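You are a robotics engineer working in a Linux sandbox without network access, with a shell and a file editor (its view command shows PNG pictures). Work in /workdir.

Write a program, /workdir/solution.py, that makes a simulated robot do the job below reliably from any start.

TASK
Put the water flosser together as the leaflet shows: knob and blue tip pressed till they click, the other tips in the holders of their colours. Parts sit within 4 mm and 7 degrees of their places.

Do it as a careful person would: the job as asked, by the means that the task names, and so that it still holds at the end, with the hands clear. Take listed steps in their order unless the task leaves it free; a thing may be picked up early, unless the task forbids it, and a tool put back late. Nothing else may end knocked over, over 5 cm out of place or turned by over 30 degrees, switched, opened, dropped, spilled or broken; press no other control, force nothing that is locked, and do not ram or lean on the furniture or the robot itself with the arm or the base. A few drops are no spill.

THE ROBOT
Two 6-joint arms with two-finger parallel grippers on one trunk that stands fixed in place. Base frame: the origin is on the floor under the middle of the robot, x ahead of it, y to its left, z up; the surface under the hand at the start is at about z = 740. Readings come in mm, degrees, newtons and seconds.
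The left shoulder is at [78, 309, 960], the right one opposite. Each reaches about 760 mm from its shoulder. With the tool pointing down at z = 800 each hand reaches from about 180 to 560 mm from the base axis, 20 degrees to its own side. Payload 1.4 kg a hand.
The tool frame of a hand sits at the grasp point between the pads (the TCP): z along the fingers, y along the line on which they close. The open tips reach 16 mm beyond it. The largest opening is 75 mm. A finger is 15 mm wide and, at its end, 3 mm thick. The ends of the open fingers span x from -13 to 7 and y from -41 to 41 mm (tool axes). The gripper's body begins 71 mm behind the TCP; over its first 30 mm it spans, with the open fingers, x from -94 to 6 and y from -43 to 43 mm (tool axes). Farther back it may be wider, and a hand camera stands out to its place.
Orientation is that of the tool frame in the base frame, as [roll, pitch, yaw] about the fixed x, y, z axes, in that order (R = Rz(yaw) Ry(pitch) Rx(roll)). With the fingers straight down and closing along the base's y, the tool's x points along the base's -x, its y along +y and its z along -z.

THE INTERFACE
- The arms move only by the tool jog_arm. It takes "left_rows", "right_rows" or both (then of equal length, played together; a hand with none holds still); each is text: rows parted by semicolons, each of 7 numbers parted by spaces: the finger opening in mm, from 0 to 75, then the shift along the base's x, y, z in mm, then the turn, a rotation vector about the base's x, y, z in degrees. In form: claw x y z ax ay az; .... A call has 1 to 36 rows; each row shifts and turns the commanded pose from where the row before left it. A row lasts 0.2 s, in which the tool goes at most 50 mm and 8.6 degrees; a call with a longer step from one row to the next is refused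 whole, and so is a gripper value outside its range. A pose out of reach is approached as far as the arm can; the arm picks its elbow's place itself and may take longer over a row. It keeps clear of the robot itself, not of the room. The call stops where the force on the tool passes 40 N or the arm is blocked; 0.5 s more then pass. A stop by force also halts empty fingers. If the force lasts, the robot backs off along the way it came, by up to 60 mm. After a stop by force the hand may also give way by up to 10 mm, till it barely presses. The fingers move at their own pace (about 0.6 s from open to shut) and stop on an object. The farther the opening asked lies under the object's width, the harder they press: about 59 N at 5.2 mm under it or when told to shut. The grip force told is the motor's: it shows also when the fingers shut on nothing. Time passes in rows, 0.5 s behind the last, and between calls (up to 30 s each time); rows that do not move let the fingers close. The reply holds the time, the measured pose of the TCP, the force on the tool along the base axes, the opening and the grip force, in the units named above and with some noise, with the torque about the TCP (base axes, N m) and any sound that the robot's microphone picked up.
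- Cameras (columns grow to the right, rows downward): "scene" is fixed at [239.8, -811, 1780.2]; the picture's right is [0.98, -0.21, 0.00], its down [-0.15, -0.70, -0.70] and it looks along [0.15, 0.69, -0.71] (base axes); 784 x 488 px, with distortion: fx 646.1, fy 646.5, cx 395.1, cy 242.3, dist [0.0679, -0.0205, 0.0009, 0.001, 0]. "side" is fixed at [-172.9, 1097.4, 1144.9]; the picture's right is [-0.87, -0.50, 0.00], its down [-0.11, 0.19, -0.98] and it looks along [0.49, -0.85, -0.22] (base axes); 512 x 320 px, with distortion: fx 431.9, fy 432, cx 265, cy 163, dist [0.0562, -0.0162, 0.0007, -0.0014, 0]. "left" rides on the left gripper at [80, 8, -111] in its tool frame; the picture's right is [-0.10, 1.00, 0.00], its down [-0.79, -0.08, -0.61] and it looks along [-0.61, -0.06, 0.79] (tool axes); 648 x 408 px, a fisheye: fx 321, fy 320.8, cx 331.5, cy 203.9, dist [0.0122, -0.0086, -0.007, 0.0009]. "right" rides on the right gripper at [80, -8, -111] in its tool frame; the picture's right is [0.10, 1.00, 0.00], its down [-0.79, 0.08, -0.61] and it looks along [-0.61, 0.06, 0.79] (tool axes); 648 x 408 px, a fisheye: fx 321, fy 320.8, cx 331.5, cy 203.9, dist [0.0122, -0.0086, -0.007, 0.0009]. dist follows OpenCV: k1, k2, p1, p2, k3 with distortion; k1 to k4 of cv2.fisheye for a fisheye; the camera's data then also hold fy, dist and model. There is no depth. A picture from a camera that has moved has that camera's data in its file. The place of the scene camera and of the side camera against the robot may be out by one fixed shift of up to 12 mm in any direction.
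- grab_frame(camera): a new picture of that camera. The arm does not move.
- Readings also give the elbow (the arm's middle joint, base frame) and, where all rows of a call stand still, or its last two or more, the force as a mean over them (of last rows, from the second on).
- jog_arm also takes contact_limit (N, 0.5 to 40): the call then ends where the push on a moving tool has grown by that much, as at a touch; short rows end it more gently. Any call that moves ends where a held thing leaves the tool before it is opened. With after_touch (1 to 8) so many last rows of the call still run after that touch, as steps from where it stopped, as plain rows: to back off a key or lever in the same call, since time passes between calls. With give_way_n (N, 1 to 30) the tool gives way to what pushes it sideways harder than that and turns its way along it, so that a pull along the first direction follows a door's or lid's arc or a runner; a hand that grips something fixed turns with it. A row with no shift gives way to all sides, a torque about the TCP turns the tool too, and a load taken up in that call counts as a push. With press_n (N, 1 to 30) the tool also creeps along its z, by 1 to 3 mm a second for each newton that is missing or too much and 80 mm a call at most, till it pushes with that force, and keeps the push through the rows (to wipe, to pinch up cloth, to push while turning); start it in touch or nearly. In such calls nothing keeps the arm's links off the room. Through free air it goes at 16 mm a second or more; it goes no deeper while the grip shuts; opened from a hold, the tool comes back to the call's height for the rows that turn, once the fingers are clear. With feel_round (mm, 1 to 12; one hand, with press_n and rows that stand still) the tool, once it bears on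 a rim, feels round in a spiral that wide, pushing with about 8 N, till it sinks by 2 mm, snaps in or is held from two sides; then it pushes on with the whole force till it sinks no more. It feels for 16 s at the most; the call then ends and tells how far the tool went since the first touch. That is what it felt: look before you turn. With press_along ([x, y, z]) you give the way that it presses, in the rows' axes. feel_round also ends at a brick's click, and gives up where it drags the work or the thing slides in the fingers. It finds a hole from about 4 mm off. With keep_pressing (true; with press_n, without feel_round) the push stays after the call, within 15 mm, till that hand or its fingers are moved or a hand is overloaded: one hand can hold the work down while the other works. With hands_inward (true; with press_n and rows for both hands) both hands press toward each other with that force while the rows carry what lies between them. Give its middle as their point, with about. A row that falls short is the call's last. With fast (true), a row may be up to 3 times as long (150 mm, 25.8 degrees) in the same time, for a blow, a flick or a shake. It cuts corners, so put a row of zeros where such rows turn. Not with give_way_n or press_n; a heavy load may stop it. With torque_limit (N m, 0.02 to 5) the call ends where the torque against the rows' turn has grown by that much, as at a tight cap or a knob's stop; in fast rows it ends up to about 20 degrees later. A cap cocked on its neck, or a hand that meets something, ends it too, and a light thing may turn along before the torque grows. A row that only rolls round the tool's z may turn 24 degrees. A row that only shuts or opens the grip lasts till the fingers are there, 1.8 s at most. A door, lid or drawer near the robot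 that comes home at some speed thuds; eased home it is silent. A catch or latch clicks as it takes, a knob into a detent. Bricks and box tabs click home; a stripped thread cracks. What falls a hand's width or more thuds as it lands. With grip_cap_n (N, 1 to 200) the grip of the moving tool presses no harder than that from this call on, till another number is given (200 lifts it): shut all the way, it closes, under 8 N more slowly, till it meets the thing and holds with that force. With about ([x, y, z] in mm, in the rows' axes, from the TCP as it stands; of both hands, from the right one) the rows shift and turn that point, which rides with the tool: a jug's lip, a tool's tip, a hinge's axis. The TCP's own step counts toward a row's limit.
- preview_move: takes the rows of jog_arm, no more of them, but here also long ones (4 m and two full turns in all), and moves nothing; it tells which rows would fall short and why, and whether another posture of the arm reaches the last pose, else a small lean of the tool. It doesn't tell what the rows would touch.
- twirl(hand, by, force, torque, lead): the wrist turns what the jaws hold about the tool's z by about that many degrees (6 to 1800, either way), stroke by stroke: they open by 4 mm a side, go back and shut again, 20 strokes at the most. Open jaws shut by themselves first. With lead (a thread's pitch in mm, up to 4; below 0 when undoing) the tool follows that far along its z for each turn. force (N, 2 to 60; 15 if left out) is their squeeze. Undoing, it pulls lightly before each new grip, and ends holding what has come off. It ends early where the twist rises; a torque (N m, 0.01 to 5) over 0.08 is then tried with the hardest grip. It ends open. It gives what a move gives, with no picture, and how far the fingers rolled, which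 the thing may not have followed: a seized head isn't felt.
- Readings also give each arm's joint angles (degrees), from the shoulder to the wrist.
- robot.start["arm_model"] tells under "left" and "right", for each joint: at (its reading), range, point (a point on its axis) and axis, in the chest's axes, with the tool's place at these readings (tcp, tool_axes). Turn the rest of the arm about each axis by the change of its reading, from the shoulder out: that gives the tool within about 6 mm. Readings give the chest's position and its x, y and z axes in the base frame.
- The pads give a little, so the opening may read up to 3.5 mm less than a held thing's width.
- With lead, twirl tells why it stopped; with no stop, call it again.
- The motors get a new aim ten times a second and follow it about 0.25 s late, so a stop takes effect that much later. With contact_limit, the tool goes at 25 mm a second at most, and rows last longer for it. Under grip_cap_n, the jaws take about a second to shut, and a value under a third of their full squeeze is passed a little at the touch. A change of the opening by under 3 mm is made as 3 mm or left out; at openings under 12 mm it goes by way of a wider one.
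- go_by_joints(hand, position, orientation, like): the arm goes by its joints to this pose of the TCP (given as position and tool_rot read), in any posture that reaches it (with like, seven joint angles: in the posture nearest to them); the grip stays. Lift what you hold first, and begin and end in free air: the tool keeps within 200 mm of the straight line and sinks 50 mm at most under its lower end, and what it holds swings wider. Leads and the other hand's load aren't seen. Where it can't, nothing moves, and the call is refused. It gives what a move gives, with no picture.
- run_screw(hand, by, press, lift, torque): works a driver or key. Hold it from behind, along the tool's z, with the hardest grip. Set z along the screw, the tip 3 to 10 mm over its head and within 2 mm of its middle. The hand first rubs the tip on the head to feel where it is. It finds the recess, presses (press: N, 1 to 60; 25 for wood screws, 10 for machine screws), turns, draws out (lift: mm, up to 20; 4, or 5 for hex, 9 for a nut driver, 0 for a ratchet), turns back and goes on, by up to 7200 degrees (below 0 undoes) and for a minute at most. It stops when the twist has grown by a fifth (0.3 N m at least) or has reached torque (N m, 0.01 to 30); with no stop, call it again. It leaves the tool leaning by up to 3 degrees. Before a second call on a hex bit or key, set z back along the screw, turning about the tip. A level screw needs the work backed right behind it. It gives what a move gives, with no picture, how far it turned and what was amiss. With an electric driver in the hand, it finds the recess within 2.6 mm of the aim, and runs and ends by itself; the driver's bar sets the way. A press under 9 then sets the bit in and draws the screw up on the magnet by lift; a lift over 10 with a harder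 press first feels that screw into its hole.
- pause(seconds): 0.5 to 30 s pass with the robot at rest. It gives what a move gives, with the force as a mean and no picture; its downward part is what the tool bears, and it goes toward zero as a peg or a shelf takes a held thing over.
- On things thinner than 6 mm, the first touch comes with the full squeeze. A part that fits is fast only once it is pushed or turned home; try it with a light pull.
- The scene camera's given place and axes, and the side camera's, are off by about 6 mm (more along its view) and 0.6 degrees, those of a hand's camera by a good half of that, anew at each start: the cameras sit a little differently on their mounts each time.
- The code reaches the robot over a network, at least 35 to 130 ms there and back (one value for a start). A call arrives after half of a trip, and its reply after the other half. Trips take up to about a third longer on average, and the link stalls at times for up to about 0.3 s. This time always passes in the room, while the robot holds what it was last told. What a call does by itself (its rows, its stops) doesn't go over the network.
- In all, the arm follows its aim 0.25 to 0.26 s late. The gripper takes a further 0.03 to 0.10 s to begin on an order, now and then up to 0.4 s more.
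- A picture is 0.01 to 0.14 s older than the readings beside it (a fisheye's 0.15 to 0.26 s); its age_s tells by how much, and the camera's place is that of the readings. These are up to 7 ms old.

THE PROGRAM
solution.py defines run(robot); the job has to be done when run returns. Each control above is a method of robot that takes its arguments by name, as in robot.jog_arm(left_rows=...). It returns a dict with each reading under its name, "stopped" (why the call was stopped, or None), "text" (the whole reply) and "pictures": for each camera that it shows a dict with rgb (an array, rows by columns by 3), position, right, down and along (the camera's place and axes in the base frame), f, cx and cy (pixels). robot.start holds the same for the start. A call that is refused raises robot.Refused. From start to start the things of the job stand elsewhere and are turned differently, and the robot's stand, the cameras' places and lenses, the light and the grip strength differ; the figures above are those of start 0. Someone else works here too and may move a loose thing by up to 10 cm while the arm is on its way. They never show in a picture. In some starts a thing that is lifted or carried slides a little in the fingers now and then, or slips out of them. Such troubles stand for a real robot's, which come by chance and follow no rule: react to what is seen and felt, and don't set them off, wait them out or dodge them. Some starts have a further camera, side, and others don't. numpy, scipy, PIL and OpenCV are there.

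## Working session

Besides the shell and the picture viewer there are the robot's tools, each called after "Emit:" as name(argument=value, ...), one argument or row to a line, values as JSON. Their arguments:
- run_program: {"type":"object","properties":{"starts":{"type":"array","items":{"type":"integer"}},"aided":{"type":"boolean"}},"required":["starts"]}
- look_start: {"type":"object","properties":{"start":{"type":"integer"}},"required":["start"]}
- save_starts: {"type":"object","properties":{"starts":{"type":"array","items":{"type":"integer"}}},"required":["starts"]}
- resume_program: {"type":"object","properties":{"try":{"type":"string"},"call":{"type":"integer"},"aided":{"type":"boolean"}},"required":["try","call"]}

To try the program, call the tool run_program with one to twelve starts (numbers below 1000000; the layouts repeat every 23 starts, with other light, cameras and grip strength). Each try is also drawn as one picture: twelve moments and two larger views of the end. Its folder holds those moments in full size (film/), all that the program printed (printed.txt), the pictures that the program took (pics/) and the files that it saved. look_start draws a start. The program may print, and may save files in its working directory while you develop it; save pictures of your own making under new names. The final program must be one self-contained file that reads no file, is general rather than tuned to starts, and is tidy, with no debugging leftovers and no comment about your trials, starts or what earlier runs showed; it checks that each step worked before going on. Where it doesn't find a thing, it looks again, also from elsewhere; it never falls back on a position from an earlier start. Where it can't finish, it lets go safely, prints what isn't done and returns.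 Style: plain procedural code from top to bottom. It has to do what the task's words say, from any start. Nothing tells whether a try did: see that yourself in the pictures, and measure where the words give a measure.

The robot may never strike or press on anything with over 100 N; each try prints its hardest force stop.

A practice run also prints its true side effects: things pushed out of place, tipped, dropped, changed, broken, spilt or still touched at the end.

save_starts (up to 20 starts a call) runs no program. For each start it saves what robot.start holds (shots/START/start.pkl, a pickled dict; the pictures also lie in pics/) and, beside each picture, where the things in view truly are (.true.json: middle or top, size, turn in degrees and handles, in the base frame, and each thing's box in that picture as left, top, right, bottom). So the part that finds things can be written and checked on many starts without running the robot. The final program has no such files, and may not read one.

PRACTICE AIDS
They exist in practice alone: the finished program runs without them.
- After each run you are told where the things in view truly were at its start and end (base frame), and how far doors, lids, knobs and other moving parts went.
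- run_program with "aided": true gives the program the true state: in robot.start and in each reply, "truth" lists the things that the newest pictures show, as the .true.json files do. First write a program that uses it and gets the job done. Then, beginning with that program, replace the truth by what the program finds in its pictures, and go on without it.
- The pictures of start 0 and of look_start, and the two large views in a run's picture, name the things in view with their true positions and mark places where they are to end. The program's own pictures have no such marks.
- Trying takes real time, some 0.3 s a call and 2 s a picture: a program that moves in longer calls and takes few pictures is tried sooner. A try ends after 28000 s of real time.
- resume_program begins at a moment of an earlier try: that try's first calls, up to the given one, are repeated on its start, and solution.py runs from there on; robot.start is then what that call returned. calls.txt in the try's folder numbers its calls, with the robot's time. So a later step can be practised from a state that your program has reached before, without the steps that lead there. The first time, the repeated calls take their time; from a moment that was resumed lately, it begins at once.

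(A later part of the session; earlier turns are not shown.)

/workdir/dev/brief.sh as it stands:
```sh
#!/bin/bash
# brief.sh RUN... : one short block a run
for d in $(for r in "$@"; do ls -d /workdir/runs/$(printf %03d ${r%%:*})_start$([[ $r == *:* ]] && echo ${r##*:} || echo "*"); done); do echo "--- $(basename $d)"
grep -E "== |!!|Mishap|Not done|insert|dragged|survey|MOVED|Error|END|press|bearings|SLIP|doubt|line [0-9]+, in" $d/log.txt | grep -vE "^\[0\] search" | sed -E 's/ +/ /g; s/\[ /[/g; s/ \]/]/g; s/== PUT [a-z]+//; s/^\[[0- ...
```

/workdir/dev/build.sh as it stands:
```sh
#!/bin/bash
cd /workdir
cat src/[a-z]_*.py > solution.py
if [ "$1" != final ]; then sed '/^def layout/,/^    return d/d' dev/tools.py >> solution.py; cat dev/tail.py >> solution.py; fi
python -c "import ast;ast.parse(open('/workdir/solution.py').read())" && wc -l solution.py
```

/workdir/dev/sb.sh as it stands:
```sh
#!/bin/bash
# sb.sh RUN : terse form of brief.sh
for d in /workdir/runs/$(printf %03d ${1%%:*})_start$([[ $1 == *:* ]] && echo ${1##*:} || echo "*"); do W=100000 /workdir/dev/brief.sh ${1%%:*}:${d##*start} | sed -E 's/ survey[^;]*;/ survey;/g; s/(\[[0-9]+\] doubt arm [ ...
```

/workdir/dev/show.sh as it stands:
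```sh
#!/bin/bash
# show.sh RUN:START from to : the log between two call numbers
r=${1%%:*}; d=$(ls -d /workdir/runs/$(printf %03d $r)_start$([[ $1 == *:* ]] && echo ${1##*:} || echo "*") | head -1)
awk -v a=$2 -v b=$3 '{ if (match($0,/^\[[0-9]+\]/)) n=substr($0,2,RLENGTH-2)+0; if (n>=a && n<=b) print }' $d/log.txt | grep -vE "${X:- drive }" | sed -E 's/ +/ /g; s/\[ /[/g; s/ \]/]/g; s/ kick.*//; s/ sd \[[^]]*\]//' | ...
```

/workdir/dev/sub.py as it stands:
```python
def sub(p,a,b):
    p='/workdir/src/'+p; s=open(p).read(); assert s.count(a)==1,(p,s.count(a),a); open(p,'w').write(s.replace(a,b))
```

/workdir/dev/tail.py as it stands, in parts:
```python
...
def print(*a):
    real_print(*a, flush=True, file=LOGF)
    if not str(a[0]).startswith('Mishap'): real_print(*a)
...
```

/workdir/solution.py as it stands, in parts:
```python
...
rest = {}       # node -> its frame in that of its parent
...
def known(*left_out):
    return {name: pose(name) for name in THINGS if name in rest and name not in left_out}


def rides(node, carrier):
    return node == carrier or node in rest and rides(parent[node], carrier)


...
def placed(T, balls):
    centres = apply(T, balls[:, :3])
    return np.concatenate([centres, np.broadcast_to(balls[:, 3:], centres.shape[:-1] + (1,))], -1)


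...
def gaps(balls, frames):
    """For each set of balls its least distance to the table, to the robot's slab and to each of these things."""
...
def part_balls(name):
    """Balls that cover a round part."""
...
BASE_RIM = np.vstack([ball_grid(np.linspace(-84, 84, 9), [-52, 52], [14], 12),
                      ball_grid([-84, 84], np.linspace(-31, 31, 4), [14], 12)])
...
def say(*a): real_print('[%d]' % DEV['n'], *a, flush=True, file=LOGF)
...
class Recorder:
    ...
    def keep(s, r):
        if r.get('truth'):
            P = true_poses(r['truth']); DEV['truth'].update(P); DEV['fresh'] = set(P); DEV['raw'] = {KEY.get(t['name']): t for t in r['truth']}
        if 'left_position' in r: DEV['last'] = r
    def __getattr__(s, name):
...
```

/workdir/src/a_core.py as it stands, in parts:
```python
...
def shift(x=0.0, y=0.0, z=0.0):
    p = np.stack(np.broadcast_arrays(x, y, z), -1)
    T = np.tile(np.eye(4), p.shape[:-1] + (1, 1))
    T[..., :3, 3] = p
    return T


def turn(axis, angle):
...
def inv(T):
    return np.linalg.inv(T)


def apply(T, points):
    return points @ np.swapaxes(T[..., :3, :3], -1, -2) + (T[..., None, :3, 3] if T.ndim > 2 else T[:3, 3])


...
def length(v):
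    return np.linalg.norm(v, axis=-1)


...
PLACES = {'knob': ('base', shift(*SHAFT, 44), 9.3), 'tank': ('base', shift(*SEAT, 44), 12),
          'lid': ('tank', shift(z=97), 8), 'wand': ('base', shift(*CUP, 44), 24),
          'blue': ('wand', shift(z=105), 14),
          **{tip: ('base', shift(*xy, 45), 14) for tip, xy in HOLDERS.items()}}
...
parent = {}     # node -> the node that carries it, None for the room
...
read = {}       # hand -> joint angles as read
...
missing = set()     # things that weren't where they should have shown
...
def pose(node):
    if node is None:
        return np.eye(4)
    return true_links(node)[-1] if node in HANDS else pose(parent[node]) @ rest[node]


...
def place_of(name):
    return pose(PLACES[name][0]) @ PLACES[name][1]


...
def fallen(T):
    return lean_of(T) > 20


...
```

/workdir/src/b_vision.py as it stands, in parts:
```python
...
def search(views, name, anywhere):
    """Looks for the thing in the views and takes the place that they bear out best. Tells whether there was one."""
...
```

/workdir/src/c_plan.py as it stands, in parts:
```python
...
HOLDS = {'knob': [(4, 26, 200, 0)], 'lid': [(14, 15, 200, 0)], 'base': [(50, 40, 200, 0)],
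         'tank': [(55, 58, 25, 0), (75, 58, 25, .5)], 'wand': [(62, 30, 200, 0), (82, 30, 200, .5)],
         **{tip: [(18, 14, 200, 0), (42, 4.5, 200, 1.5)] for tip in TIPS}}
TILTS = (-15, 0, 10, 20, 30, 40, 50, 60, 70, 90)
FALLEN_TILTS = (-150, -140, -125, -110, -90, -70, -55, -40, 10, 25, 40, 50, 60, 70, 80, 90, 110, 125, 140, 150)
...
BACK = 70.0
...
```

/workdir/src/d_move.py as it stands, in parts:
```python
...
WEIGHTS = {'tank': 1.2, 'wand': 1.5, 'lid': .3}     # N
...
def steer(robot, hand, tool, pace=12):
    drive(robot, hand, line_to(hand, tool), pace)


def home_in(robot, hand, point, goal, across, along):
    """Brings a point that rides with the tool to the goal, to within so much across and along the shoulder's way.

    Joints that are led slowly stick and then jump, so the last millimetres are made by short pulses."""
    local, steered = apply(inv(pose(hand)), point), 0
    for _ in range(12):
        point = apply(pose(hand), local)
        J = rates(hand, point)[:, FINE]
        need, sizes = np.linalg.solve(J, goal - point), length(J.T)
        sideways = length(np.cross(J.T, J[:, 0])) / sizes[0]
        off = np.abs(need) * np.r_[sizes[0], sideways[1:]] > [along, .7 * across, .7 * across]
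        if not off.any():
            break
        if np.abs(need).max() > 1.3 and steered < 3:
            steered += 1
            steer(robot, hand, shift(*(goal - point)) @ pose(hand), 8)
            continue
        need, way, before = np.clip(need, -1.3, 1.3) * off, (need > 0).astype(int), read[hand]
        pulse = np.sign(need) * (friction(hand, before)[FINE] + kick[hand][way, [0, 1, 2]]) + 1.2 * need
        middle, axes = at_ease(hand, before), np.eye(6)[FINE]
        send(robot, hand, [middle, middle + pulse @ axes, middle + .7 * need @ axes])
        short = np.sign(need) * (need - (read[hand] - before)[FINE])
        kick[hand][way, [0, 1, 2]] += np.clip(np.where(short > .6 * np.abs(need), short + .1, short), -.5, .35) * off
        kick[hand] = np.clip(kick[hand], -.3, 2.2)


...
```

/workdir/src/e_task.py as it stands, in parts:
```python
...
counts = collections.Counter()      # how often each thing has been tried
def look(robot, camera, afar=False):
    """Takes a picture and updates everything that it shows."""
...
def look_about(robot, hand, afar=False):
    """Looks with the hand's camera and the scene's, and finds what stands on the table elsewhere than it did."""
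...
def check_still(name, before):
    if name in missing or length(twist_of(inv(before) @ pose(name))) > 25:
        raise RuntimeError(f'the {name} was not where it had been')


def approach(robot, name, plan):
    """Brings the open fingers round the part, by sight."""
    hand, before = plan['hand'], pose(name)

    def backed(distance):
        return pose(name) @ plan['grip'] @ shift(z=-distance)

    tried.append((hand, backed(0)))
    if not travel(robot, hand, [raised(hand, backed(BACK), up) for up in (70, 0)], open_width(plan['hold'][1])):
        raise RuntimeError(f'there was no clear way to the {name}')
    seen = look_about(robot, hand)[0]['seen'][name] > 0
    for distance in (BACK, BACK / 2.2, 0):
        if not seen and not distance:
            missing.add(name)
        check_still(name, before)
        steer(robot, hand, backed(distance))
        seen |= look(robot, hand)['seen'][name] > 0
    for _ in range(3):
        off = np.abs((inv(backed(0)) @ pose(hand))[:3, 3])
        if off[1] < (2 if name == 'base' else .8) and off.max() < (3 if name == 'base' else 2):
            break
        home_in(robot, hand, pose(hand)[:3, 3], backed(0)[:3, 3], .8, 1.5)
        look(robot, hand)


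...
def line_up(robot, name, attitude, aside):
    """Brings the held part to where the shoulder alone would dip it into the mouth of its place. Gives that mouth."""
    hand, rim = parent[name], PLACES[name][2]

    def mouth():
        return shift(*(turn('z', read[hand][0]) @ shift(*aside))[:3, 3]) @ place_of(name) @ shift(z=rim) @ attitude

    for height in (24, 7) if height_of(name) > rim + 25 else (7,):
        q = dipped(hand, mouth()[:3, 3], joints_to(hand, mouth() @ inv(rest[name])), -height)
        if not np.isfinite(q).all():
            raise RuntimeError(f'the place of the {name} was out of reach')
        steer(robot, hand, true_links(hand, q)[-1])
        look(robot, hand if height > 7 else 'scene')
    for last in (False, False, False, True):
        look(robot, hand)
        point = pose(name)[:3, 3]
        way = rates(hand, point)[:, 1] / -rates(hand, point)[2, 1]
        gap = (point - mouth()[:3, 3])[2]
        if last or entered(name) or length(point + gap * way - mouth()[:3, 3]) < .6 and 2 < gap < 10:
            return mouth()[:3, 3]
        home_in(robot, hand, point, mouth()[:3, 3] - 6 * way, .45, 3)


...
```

```bash
cd /workdir && SEEN=1 X=zzz W=150 dev/show.sh 34:13 149 200 | sed -E 's/ (blo|lea|blu|gre|yel|pin|kno|lid):-?[0-9.]+//g; s/ dq \[[^]]*\]//' | grep -v "search [bgyp]" | head -24; ls runs/034_start13/o1[56]*.jpg | tr '\n' ' ' | sed 's|runs/034_start13/||g'
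```

```text
[149] look scene bas:0.8 tan:0.8 wan:-0.1
[149] search wand True (array([585.3, 219.7, 755.2]), 89) MOVED 30
[149] TRUE wand [600.0, 275.0, 755.0] tilt 90 est [602.2 276.8 756.3] axis [16.3 54.9 1.]
[149] survey base:4/1 block:4/1 leaflet:7/1 tank:5 wand:61!! knob:5 blue:4 green:3 yellow:4 pink:3
[149] == STEP wand False
[149] == TAKE wand L62/70: 7.7 
[150] drive r n3 go [-53.7 -143.1 -13.] res [0.6 -1. -0.1] F [4.2 -0.5 1.5]
[151] drive l n3 go [257.9 -43.7 -63.2] res [-1.1 2. -1.4] F [-9.9 -2.3 -0.9]
[152] look left wan:0.8 | in tool [49.8 22.8 167.2] axis [-54.4 0.4 -17.9]
[153] look scene bas:0.8 tan:0.8
[154] drive l n4 go [2.8 -4.3 -68.8] res [1.5 2.7 -0.3] F [-0.3 0.1 2.6]
[155] look left wan:0.8 | in tool [66.4 -0.4 105.7] axis [-53.9 -0.1 -19.6]
[156] drive l n2 go [10. -18.3 -30.9] res [-1.3 0.2 -1.5] F [-7.9 -0.9 2.3]
[157] look left wan:0.9 | in tool [65.1 -2. 68.2] axis [-53.8 -0.3 -19.7]
[158] drive l n2 go [10.4 -15.2 -25.7] res [-1.6 0.6 2.2] F [-7.4 0. 3.5]
[159] look left wan:0.8 | in tool [63.7 0.4 39.7] axis [-53.8 -0.1 -19.7]
[170] drive l n1 go [-2.9 -3.9 -6.1] res [2.9 3.4 7.1] F [6.8 5.3 0.7]
[171] drive l n1 go [-2.9 -3.4 -7.1] res [2.6 3.4 7.2] F [6.3 4.4 1.3]
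[171] home [1. -0.7 -3.3] calls 12 res [2.7 3.4 7.4]
[172] look left wan:0.8 | in tool [62.6 9.1 47.7] axis [-51.7 -4.2 -24.5]
[173] drive l n1 go [-1.1 -4.2 -4.8] res [1.1 4.3 4.4] F [6.5 6.2 2.9]
[174] drive l n1 go [-1.2 -4.3 -4.5] res [1.3 4.6 4.4] F [6. 6.2 4.8]
[175] drive l n1 go [-1.3 -4.6 -4.3] res [1.6 4.4 5.1] F [4.8 6.3 1.6]
[184] home [-1.2 -4.2 -5.] calls 12 res [8.4 10.7 18.7]
o152.jpg o153.jpg o155.jpg o157.jpg o159.jpg 
```

```bash
cd /workdir/dev && python - <<'EOF'
from sub import sub
sub('e_task.py','''    """Brings the open fingers round the part, by sight."""
    hand, before = plan['hand'], pose(name)
''','''    """Brings the open fingers round the part, by sight. Only a part that is hard to see may go unseen on the way."""
    hand, before, wary = plan['hand'], pose(name), counts['unseen', name] < 2
    slack = 2 if name == 'base' or name in WEIGHTS and fallen(before) else 1
''')
sub('e_task.py','''    for distance in (BACK, BACK / 2.2, 0):
        if not seen and not distance:
            missing.add(name)
        check_still(name, before)
        steer(robot, hand, backed(distance))
        seen |= look(robot, hand)['seen'][name] > 0
    for _ in range(3):
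        off = np.abs((inv(backed(0)) @ pose(hand))[:3, 3])
        if off[1] < (2 if name == 'base' else .8) and off.max() < (3 if name == 'base' else 2):
            break
''','''    for distance in (BACK, BACK / 2.2, 0):
        check_still(name, before)
        steer(robot, hand, backed(distance))
        if look(robot, hand)['seen'][name] <= 0 and distance and (wary or not seen):
            counts['unseen', name] += 1
            missing.add(name)
    for _ in range(3):
        off = np.abs((inv(backed(0)) @ pose(hand))[:3, 3])
        if off.max() > 15:
            raise RuntimeError(f'the {hand} hand did not get to the {name}')
        if off[1] < .8 * slack and off.max() < 2 * slack:
            break
''')
sub('d_move.py','''    local, steered = apply(inv(pose(hand)), point), 0
''','''    local, steered, first = apply(inv(pose(hand)), point), 0, length(goal - point)
''')
sub('d_move.py','''        if not off.any():
            break
''','''        if not off.any() or length(goal - point) > first + 5:
            break
''')
sub('c_plan.py',"""         'tank': [(55, 58, 25, 0), (75, 58, 25, .5)], 'wand': [(62, 30, 200, 0), (82, 30, 200, .5)],
""","""         'tank': [(55, 58, 25, 0), (75, 58, 25, .5)],
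         'wand': [(62, 30, 200, 0), (82, 30, 200, .5), (20, 30, 200, 8), (92, 30, 200, 8)],
""")
EOF
sed -n '/^def approach/,/^def grip/p' ../src/e_task.py
```

```text
def approach(robot, name, plan):
    """Brings the open fingers round the part, by sight. Only a part that is hard to see may go unseen on the way."""
    hand, before, wary = plan['hand'], pose(name), counts['unseen', name] < 2
    slack = 2 if name == 'base' or name in WEIGHTS and fallen(before) else 1

    def backed(distance):
        return pose(name) @ plan['grip'] @ shift(z=-distance)

    tried.append((hand, backed(0)))
    if not travel(robot, hand, [raised(hand, backed(BACK), up) for up in (70, 0)], open_width(plan['hold'][1])):
        raise RuntimeError(f'there was no clear way to the {name}')
    seen = look_about(robot, hand)[0]['seen'][name] > 0
    for distance in (BACK, BACK / 2.2, 0):
        check_still(name, before)
        steer(robot, hand, backed(distance))
        if look(robot, hand)['seen'][name] <= 0 and distance and (wary or not seen):
            counts['unseen', name] += 1
            missing.add(name)
    for _ in range(3):
        off = np.abs((inv(backed(0)) @ pose(hand))[:3, 3])
        if off.max() > 15:
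            raise RuntimeError(f'the {hand} hand did not get to the {name}')
        if off[1] < .8 * slack and off.max() < 2 * slack:
            break
        home_in(robot, hand, pose(hand)[:3, 3], backed(0)[:3, 3], .8, 1.5)
        look(robot, hand)


def grip(robot, name, plan):
```

```bash
cd /workdir && cat > dev/t_bas.py <<'EOF'
import re,glob,collections
C=collections.Counter(); moved=[]
for f in sorted(glob.glob('/workdir/runs/028_*/log.txt')+glob.glob('/workdir/runs/03[23]_*/log.txt')):
    for m in re.finditer(r'== PUT (\w+)(.*?)(insert, gap|Mishap)',open(f).read(),re.S):
        for l in re.findall(r'look (?:left|right)([^\n|]*)',m[2])[1:]:
            s=float((re.search(r'bas:(-?[\d.]+)',l) or [0,0])[1]); C[m[1],'+' if s>0 else '0' if s==0 else '-']+=1
print({n:[C[n,k] for k in '+0-'] for n in sorted({n for n,_ in C})})
for f in sorted(glob.glob('/workdir/runs/02[3458]_*/log.txt')+glob.glob('/workdir/runs/03[23]_*/log.txt')):
    t=open(f).read()
    for m in re.finditer(r'\[(\d+)\] search (base|block|wand|lid|tank|knob) True[^\n]*, [01]\) MOVED (\d+)',t):
        last=re.findall(r'== (TAKE|PUT) (\w+)',t[:m.start()])
        if int(m[3])>25 and last: print(f.split('/')[-2][-8:],m[1],m[2],m[3],last[-1],end='; ')
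EOF
python dev/t_bas.py
```

```text
{'blue': [129, 10, 0], 'green': [137, 0, 0], 'knob': [132, 0, 0], 'lid': [99, 37, 0], 'pink': [142, 0, 0], 'tank': [135, 4, 1], 'wand': [122, 1, 0], 'yellow': [134, 0, 0]}
start107 20 base 357 ('TAKE', 'base'); start110 119 lid 80 ('TAKE', 'lid'); start113 17 base 60 ('TAKE', 'base'); start117 138 lid 96 ('TAKE', 'lid'); start130 82 tank 192 ('PUT', 'tank'); start131 38 base 58 ('TAKE', 'base'); start133 17 base 87 ('TAKE', 'base'); start137 222 tank 95 ('TAKE', 'tank'); start143 20 base 59 ('TAKE', 'knob'); start153 89 knob 74 ('TAKE', 'knob'); start164 38 base 90 ('TAKE', 'base'); start165 70 knob 99 ('TAKE', 'knob'); start167 99 tank 71 ('TAKE', 'tank'); start168 39 knob 76 ('TAKE', 'knob'); start175 17 base 100 ('TAKE', 'base'); 
```

```bash
cd /workdir/dev && python - <<'EOF'
from sub import sub
sub('e_task.py','''    hand, rim = parent[name], PLACES[name][2]

    def mouth():
        return shift(*(turn('z', read[hand][0]) @ shift(*aside))[:3, 3]) @ place_of(name) @ shift(z=rim) @ attitude

''','''    hand, rim, before = parent[name], PLACES[name][2], pose('base')

    def mouth():
        return shift(*(turn('z', read[hand][0]) @ shift(*aside))[:3, 3]) @ place_of(name) @ shift(z=rim) @ attitude

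    def watch(camera):
        if look(robot, camera)['seen']['base'] < 0 and camera == hand:
            look_about(robot, hand)
        check_still('base', before)

''')
sub('e_task.py','''        look(robot, hand if height > 7 else 'scene')
    for last in (False, False, False, True):
        look(robot, hand)
''','''        watch(hand if height > 7 else 'scene')
    for last in (False, False, False, True):
        watch(hand)
''')
EOF
grep -h "look scene.*bas:-1" ../runs/028_*/log.txt ../runs/03[23]_*/log.txt | cut -c1-100 | head; cd ..; awk 'length>120' src/*.py; dev/sab.sh "knob tank wand" "tank wand" 15
```

```text
(no output)
```

```bash
cd /workdir && cat > dev/shove.sh <<'EOF'
#!/bin/bash
# shove.sh "ORDER" : dev build in which the things seem to have been moved just after the first look from near
cd /workdir; dev/build.sh > /dev/null
cat >> solution.py <<P
ORDER = tuple("$1".split()); TODO = set(ORDER) | {'base', 'put'}; BLIND = []; RNG = np.random.default_rng(1)
def shove(name):
    for _ in range(200):
        a = RNG.uniform(0, 6.28); T = shift(*RNG.uniform(30, 90) * np.array([np.cos(a), np.sin(a), 0])) @ rest[name]
        balls = placed(T, BASE_RIM if name == 'base' else part_balls(name))
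        if T[0, 3] < 640 and gaps(balls, {n: F for n, F in known().items() if not rides(n, name)})[1:].min() > 20:
            say('== SHOVE', name, (T - rest[name])[:3, 3]); rest[name] = T; BLIND.append(1); return
plain_about, plain_approach, plain_carry = look_about, approach, carry
def look_about(robot, hand, afar=False):
    if BLIND: BLIND.clear(); return [dict(seen=collections.defaultdict(lambda: .9))]
    return plain_about(robot, hand, afar)
def approach(robot, name, plan):
    if name in TODO: TODO.discard(name); shove(name)
    plain_approach(robot, name, plan)
plain_put = put
def put(robot, name):
    if 'put' in TODO and name == ORDER[int(abs(robot.start['left_position'][0] * 10)) % 2]: TODO.discard('put'); shove('base')
    plain_put(robot, name)
P
EOF
chmod +x dev/shove.sh; dev/shove.sh "knob tank lid wand"
```

```text
(no output)
```

Emit:
run_program(
  starts=[4,5,8,12,16],
  aided=true,
)

```text
start 4: the program ran to its end; ended at 411 s after 249 calls; force stops 0; side effects: none; picture: runs/035_start4/film.png
truly, at the start (base frame, mm): flosser base middle [626.0, 20.0, 774.0], turned 93.0 degrees; flosser tank middle [374.0, -171.0, 792.0], turned -120.0 degrees; flosser tank lid middle [625.0, -365.0, 752.0], turned 60.0 degrees; flosser wand middle [442.0, 50.0, 799.0], turned 15.0 degrees; pink flosser tip middle [402.0, 120.0, 792.0], turned -113.0 degrees; yellow flosser tip middle [454.0, 244.0, 792.0], turned -113.0 degrees; green flosser tip middle [419.0, 161.0, 792.0], turned -113.0 degrees; pressure knob middle [484.0, -197.0, 748.0], turned -121.0 degrees; blue flosser tip middle [436.0, 203.0, 792.0], turned -113.0 degrees; tip block middle [429.0, 181.0, 750.0], turned -113.0 degrees
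truly, at the end (base frame, mm): flosser base middle [569.0, -64.0, 774.0], turned 170.0 degrees; flosser tank middle [514.0, -76.0, 836.0], turned -117.0 degrees; flosser tank lid middle [514.0, -76.0, 894.0], turned 99.0 degrees; flosser wand middle [616.0, -95.0, 843.0], turned -1.0 degrees; pink flosser tip middle [402.0, 120.0, 792.0], turned -113.0 degrees; yellow flosser tip middle [454.0, 244.0, 792.0], turned -113.0 degrees; green flosser tip middle [419.0, 161.0, 792.0], turned -113.0 degrees; pressure knob middle [522.0, -17.0, 792.0], turned -114.0 degrees; blue flosser tip middle [436.0, 203.0, 792.0], turned -113.0 degrees; tip block middle [429.0, 181.0, 750.0], turned -113.0 degrees
The flosser is put together.

start 5: the program ran to its end; ended at 402 s after 271 calls; force stops 0; side effects: none; picture: runs/035_start5/film.png
truly, at the start (base frame, mm): flosser base middle [423.0, 122.0, 774.0], turned 159.0 degrees; flosser tank middle [366.0, -54.0, 792.0], turned 40.0 degrees; flosser tank lid middle [522.0, -162.0, 752.0], turned -167.0 degrees; flosser wand middle [432.0, 293.0, 799.0], turned 163.0 degrees; pink flosser tip middle [495.0, 317.0, 792.0], turned -95.0 degrees; yellow flosser tip middle [506.0, 451.0, 792.0], turned -95.0 degrees; green flosser tip middle [498.0, 361.0, 792.0], turned -95.0 degrees; pressure knob middle [586.0, 12.0, 748.0], turned 68.0 degrees; blue flosser tip middle [502.0, 406.0, 792.0], turned -95.0 degrees; tip block middle [502.0, 384.0, 750.0], turned -95.0 degrees
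truly, at the end (base frame, mm): flosser base middle [416.0, 124.0, 774.0], turned 161.0 degrees; flosser tank middle [360.0, 120.0, 836.0], turned 33.0 degrees; flosser tank lid middle [360.0, 120.0, 894.0], turned -126.0 degrees; flosser wand middle [458.0, 86.0, 843.0], turned 143.0 degrees; pink flosser tip middle [495.0, 317.0, 792.0], turned -95.0 degrees; yellow flosser tip middle [506.0, 451.0, 792.0], turned -95.0 degrees; green flosser tip middle [498.0, 361.0, 792.0], turned -95.0 degrees; pressure knob middle [377.0, 177.0, 792.0], turned 5.0 degrees; blue flosser tip middle [502.0, 406.0, 792.0], turned -95.0 degrees; tip block middle [502.0, 384.0, 750.0], turned -95.0 degrees
The flosser is put together.

start 8: the program ran to its end; ended at 359 s after 237 calls; force stops 0; side effects: none; picture: runs/035_start8/film.png
truly, at the start (base frame, mm): flosser base middle [520.0, 23.0, 774.0], turned -139.0 degrees; flosser tank middle [337.0, -91.0, 792.0], turned -14.0 degrees; flosser tank lid middle [427.0, -238.0, 752.0], turned 56.0 degrees; flosser wand middle [438.0, 171.0, 799.0], turned -158.0 degrees; pink flosser tip middle [379.0, 246.0, 792.0], turned -65.0 degrees; yellow flosser tip middle [323.0, 368.0, 792.0], turned -65.0 degrees; green flosser tip middle [361.0, 287.0, 792.0], turned -65.0 degrees; pressure knob middle [305.0, 71.0, 748.0], turned 139.0 degrees; blue flosser tip middle [342.0, 328.0, 792.0], turned -65.0 degrees; tip block middle [353.0, 308.0, 750.0], turned -65.0 degrees
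truly, at the end (base frame, mm): flosser base middle [520.0, 23.0, 774.0], turned -139.0 degrees; flosser tank middle [494.0, -28.0, 836.0], turned -21.0 degrees; flosser tank lid middle [493.0, -28.0, 894.0], turned 77.0 degrees; flosser wand middle [573.0, 40.0, 843.0], turned -149.0 degrees; pink flosser tip middle [379.0, 246.0, 792.0], turned -65.0 degrees; yellow flosser tip middle [323.0, 368.0, 792.0], turned -65.0 degrees; green flosser tip middle [361.0, 287.0, 792.0], turned -65.0 degrees; pressure knob middle [453.0, 16.0, 792.0], turned -167.0 degrees; blue flosser tip middle [342.0, 328.0, 792.0], turned -65.0 degrees; tip block middle [353.0, 308.0, 750.0], turned -65.0 degrees
The flosser is put together.

start 12: the program ran to its end; ended at 342 s after 222 calls; force stops 0; side effects: none; picture: runs/035_start12/film.png
truly, at the start (base frame, mm): flosser base middle [500.0, 66.0, 774.0], turned -39.0 degrees; flosser tank middle [443.0, -113.0, 792.0], turned 155.0 degrees; flosser tank lid middle [713.0, 75.0, 752.0], turned -91.0 degrees; flosser wand middle [659.0, 264.0, 799.0], turned -142.0 degrees; pink flosser tip middle [468.0, 274.0, 792.0], turned -128.0 degrees; yellow flosser tip middle [551.0, 380.0, 792.0], turned -128.0 degrees; green flosser tip middle [496.0, 309.0, 792.0], turned -128.0 degrees; pressure knob middle [667.0, 148.0, 748.0], turned 21.0 degrees; blue flosser tip middle [523.0, 344.0, 792.0], turned -128.0 degrees; tip block middle [511.0, 326.0, 750.0], turned -128.0 degrees
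truly, at the end (base frame, mm): flosser base middle [500.0, 66.0, 774.0], turned -39.0 degrees; flosser tank middle [555.0, 50.0, 836.0], turned 171.0 degrees; flosser tank lid middle [554.0, 50.0, 894.0], turned -79.0 degrees; flosser wand middle [473.0, 116.0, 843.0], turned -169.0 degrees; pink flosser tip middle [468.0, 274.0, 792.0], turned -128.0 degrees; yellow flosser tip middle [551.0, 380.0, 792.0], turned -128.0 degrees; green flosser tip middle [496.0, 309.0, 792.0], turned -128.0 degrees; pressure knob middle [519.0, 2.0, 792.0], turned 36.0 degrees; blue flosser tip middle [523.0, 344.0, 792.0], turned -128.0 degrees; tip block middle [511.0, 326.0, 750.0], turned -128.0 degrees
The flosser is put together.

start 16: the program ran to its end; ended at 431 s after 286 calls; force stops 0; side effects: none; picture: runs/035_start16/film.png
truly, at the start (base frame, mm): flosser base middle [493.0, 4.0, 774.0], turned 95.0 degrees; flosser tank middle [347.0, -200.0, 792.0], turned 103.0 degrees; flosser tank lid middle [364.0, 123.0, 752.0], turned 23.0 degrees; flosser wand middle [637.0, 267.0, 799.0], turned -86.0 degrees; pink flosser tip middle [385.0, 305.0, 792.0], turned -112.0 degrees; yellow flosser tip middle [436.0, 430.0, 792.0], turned -112.0 degrees; green flosser tip middle [402.0, 346.0, 792.0], turned -112.0 degrees; pressure knob middle [598.0, 104.0, 748.0], turned -104.0 degrees; blue flosser tip middle [419.0, 388.0, 792.0], turned -112.0 degrees; tip block middle [412.0, 366.0, 750.0], turned -112.0 degrees
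truly, at the end (base frame, mm): flosser base middle [493.0, 4.0, 774.0], turned 95.0 degrees; flosser tank middle [466.0, 55.0, 836.0], turned 139.0 degrees; flosser tank lid middle [467.0, 55.0, 894.0], turned 16.0 degrees; flosser wand middle [476.0, -49.0, 843.0], turned -130.0 degrees; pink flosser tip middle [385.0, 305.0, 792.0], turned -112.0 degrees; yellow flosser tip middle [436.0, 430.0, 792.0], turned -112.0 degrees; green flosser tip middle [402.0, 346.0, 792.0], turned -112.0 degrees; pressure knob middle [527.0, 62.0, 792.0], turned -117.0 degrees; blue flosser tip middle [419.0, 388.0, 792.0], turned -112.0 degrees; tip block middle [412.0, 366.0, 750.0], turned -112.0 degrees
The flosser is put together.
```

```bash
cd /workdir; for s in 4 5 8 12 16; do W=100000 dev/sb.sh 35:$s | sed -E 's/\(the readings[^)]*\)//; s/was not where it had been/GONE/g; s/\[[0-9]+\] //g; s/ True \(\(\[[^]]*\]\), ([0-9]+)\)/ lean\1/g; s/ [LR] ?[0-9]+\/ ?[0-9]+: ?[0-9]+//g; s/Mishap: the //g; s/ survey;//g; s/== SHOVE ([a-z]+) \[[^]]*\]/SHOVE-\1/g; s/search //g' | cut -c1-900; done
```

```text
--- 035_start4
ROUND+ SHOVE-base base base GONE base True base dragged [580 -58 169]; SHOVE-knob knob knob GONE doubt knob lean3 MOVED 55 knob ins <snap> pr5 OK; SHOVE-tank tank tank GONE tank SHOVE-base base True base GONE ins OK; SHOVE-lid lid lid GONE lid lean3 MOVED 77 lid ins OK; SHOVE-wand wand wand GONE wand lean0 MOVED 55 wand ins OK; ROUND[] END real 458 s 

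--- 035_start5
ROUND+ SHOVE-knob knob knob GONE knob lean0 MOVED 56 knob ins SLIP knob left [-3 3 2] agree 14 23 pr1 ins* !! jog_arm None ["left hand out of reach, approached as far as the arm can: row 2 (row 2: the arm would meet the robot's body; short by 13 mm and 2 degrees)"] pr10 !! jog_arm None ["left hand out of reach, approached as far as the arm can: row 2 (row 2: the arm would meet the robot's body; short by 7 mm and 0 degrees)"] left arm was stopped on its way bearings [0 -0 -0 -0 0 0] knob <snap> pr7 OK; SHOVE-tank tank tank GONE doubt tank lean0 MOVED 55 tank SHOVE-base base GONE ins OK; SHOVE-lid lid lid GONE lid lean2 MOVED 62 lid ins OK; SHOVE-wand wand wand GONE wand lean5 MOVED 73 wand wand lean0 MOVED 8 ins OK; ROUND[] END real 430 s 

--- 035_start8
ROUND+ SHOVE-knob knob !! jog_arm None ["left hand out of reach, approached as far as the arm can: row 7 (row 7: the arm would meet the robot's body; short by 6 mm and 0 degrees)"] left arm was stopped on its way bearings [-0 0 -0 -0 -0 -0] knob knob lean7 MOVED 87 knob GONE knob SHOVE-base base True base GONE ins <snap> pr5 OK; SHOVE-tank tank tank GONE tank lean0 MOVED 55 tank ins OK; SHOVE-lid lid lid GONE doubt lid lean1 MOVED 54 lid ins OK; SHOVE-wand wand wand GONE wand ins OK; ROUND[] END real 408 s 

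--- 035_start12
yellow lean0 MOVED 70 ROUND+ SHOVE-knob knob knob GONE knob lean0 MOVED 87 knob ins <snap> pr6 OK; SHOVE-tank tank tank GONE doubt tank lean0 MOVED 54 tank SHOVE-base base GONE base True SLIP tank left [4 -3 -4] agree 178 170 ins pr3 OK; lid SLIP lid left [-6 7 1] agree 69 75 ins OK; SHOVE-wand wand wand GONE wand lean0 MOVED 51 wand ins OK; ROUND[] END real 379 s 

--- 035_start16
ROUND+ SHOVE-knob knob knob GONE knob lean0 MOVED 56 knob SHOVE-base base True base GONE ins <snap> OK; SHOVE-tank tank tank GONE tank ins OK; SHOVE-lid lid lid GONE doubt lid lean0 MOVED 63 lid ins* ins OK; SHOVE-wand wand wand GONE wand lean0 MOVED 77 wand ins OK; ROUND[] END real 468 s 
```

```bash
cd /workdir && cat dev/build.sh && wc -l src/*.py && awk 'length>120' src/*.py | head && diff -r src_v6 src | wc -l
```

```text
#!/bin/bash
cd /workdir
cat src/[a-z]_*.py > solution.py
if [ "$1" != final ]; then sed '/^def layout/,/^    return d/d' dev/tools.py >> solution.py; cat dev/tail.py >> solution.py; fi
python -c "import ast;ast.parse(open('/workdir/solution.py').read())" && wc -l solution.py
  416 src/a_core.py
  581 src/b_vision.py
  314 src/c_plan.py
  202 src/d_move.py
  464 src/e_task.py
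 1977 total
71
```

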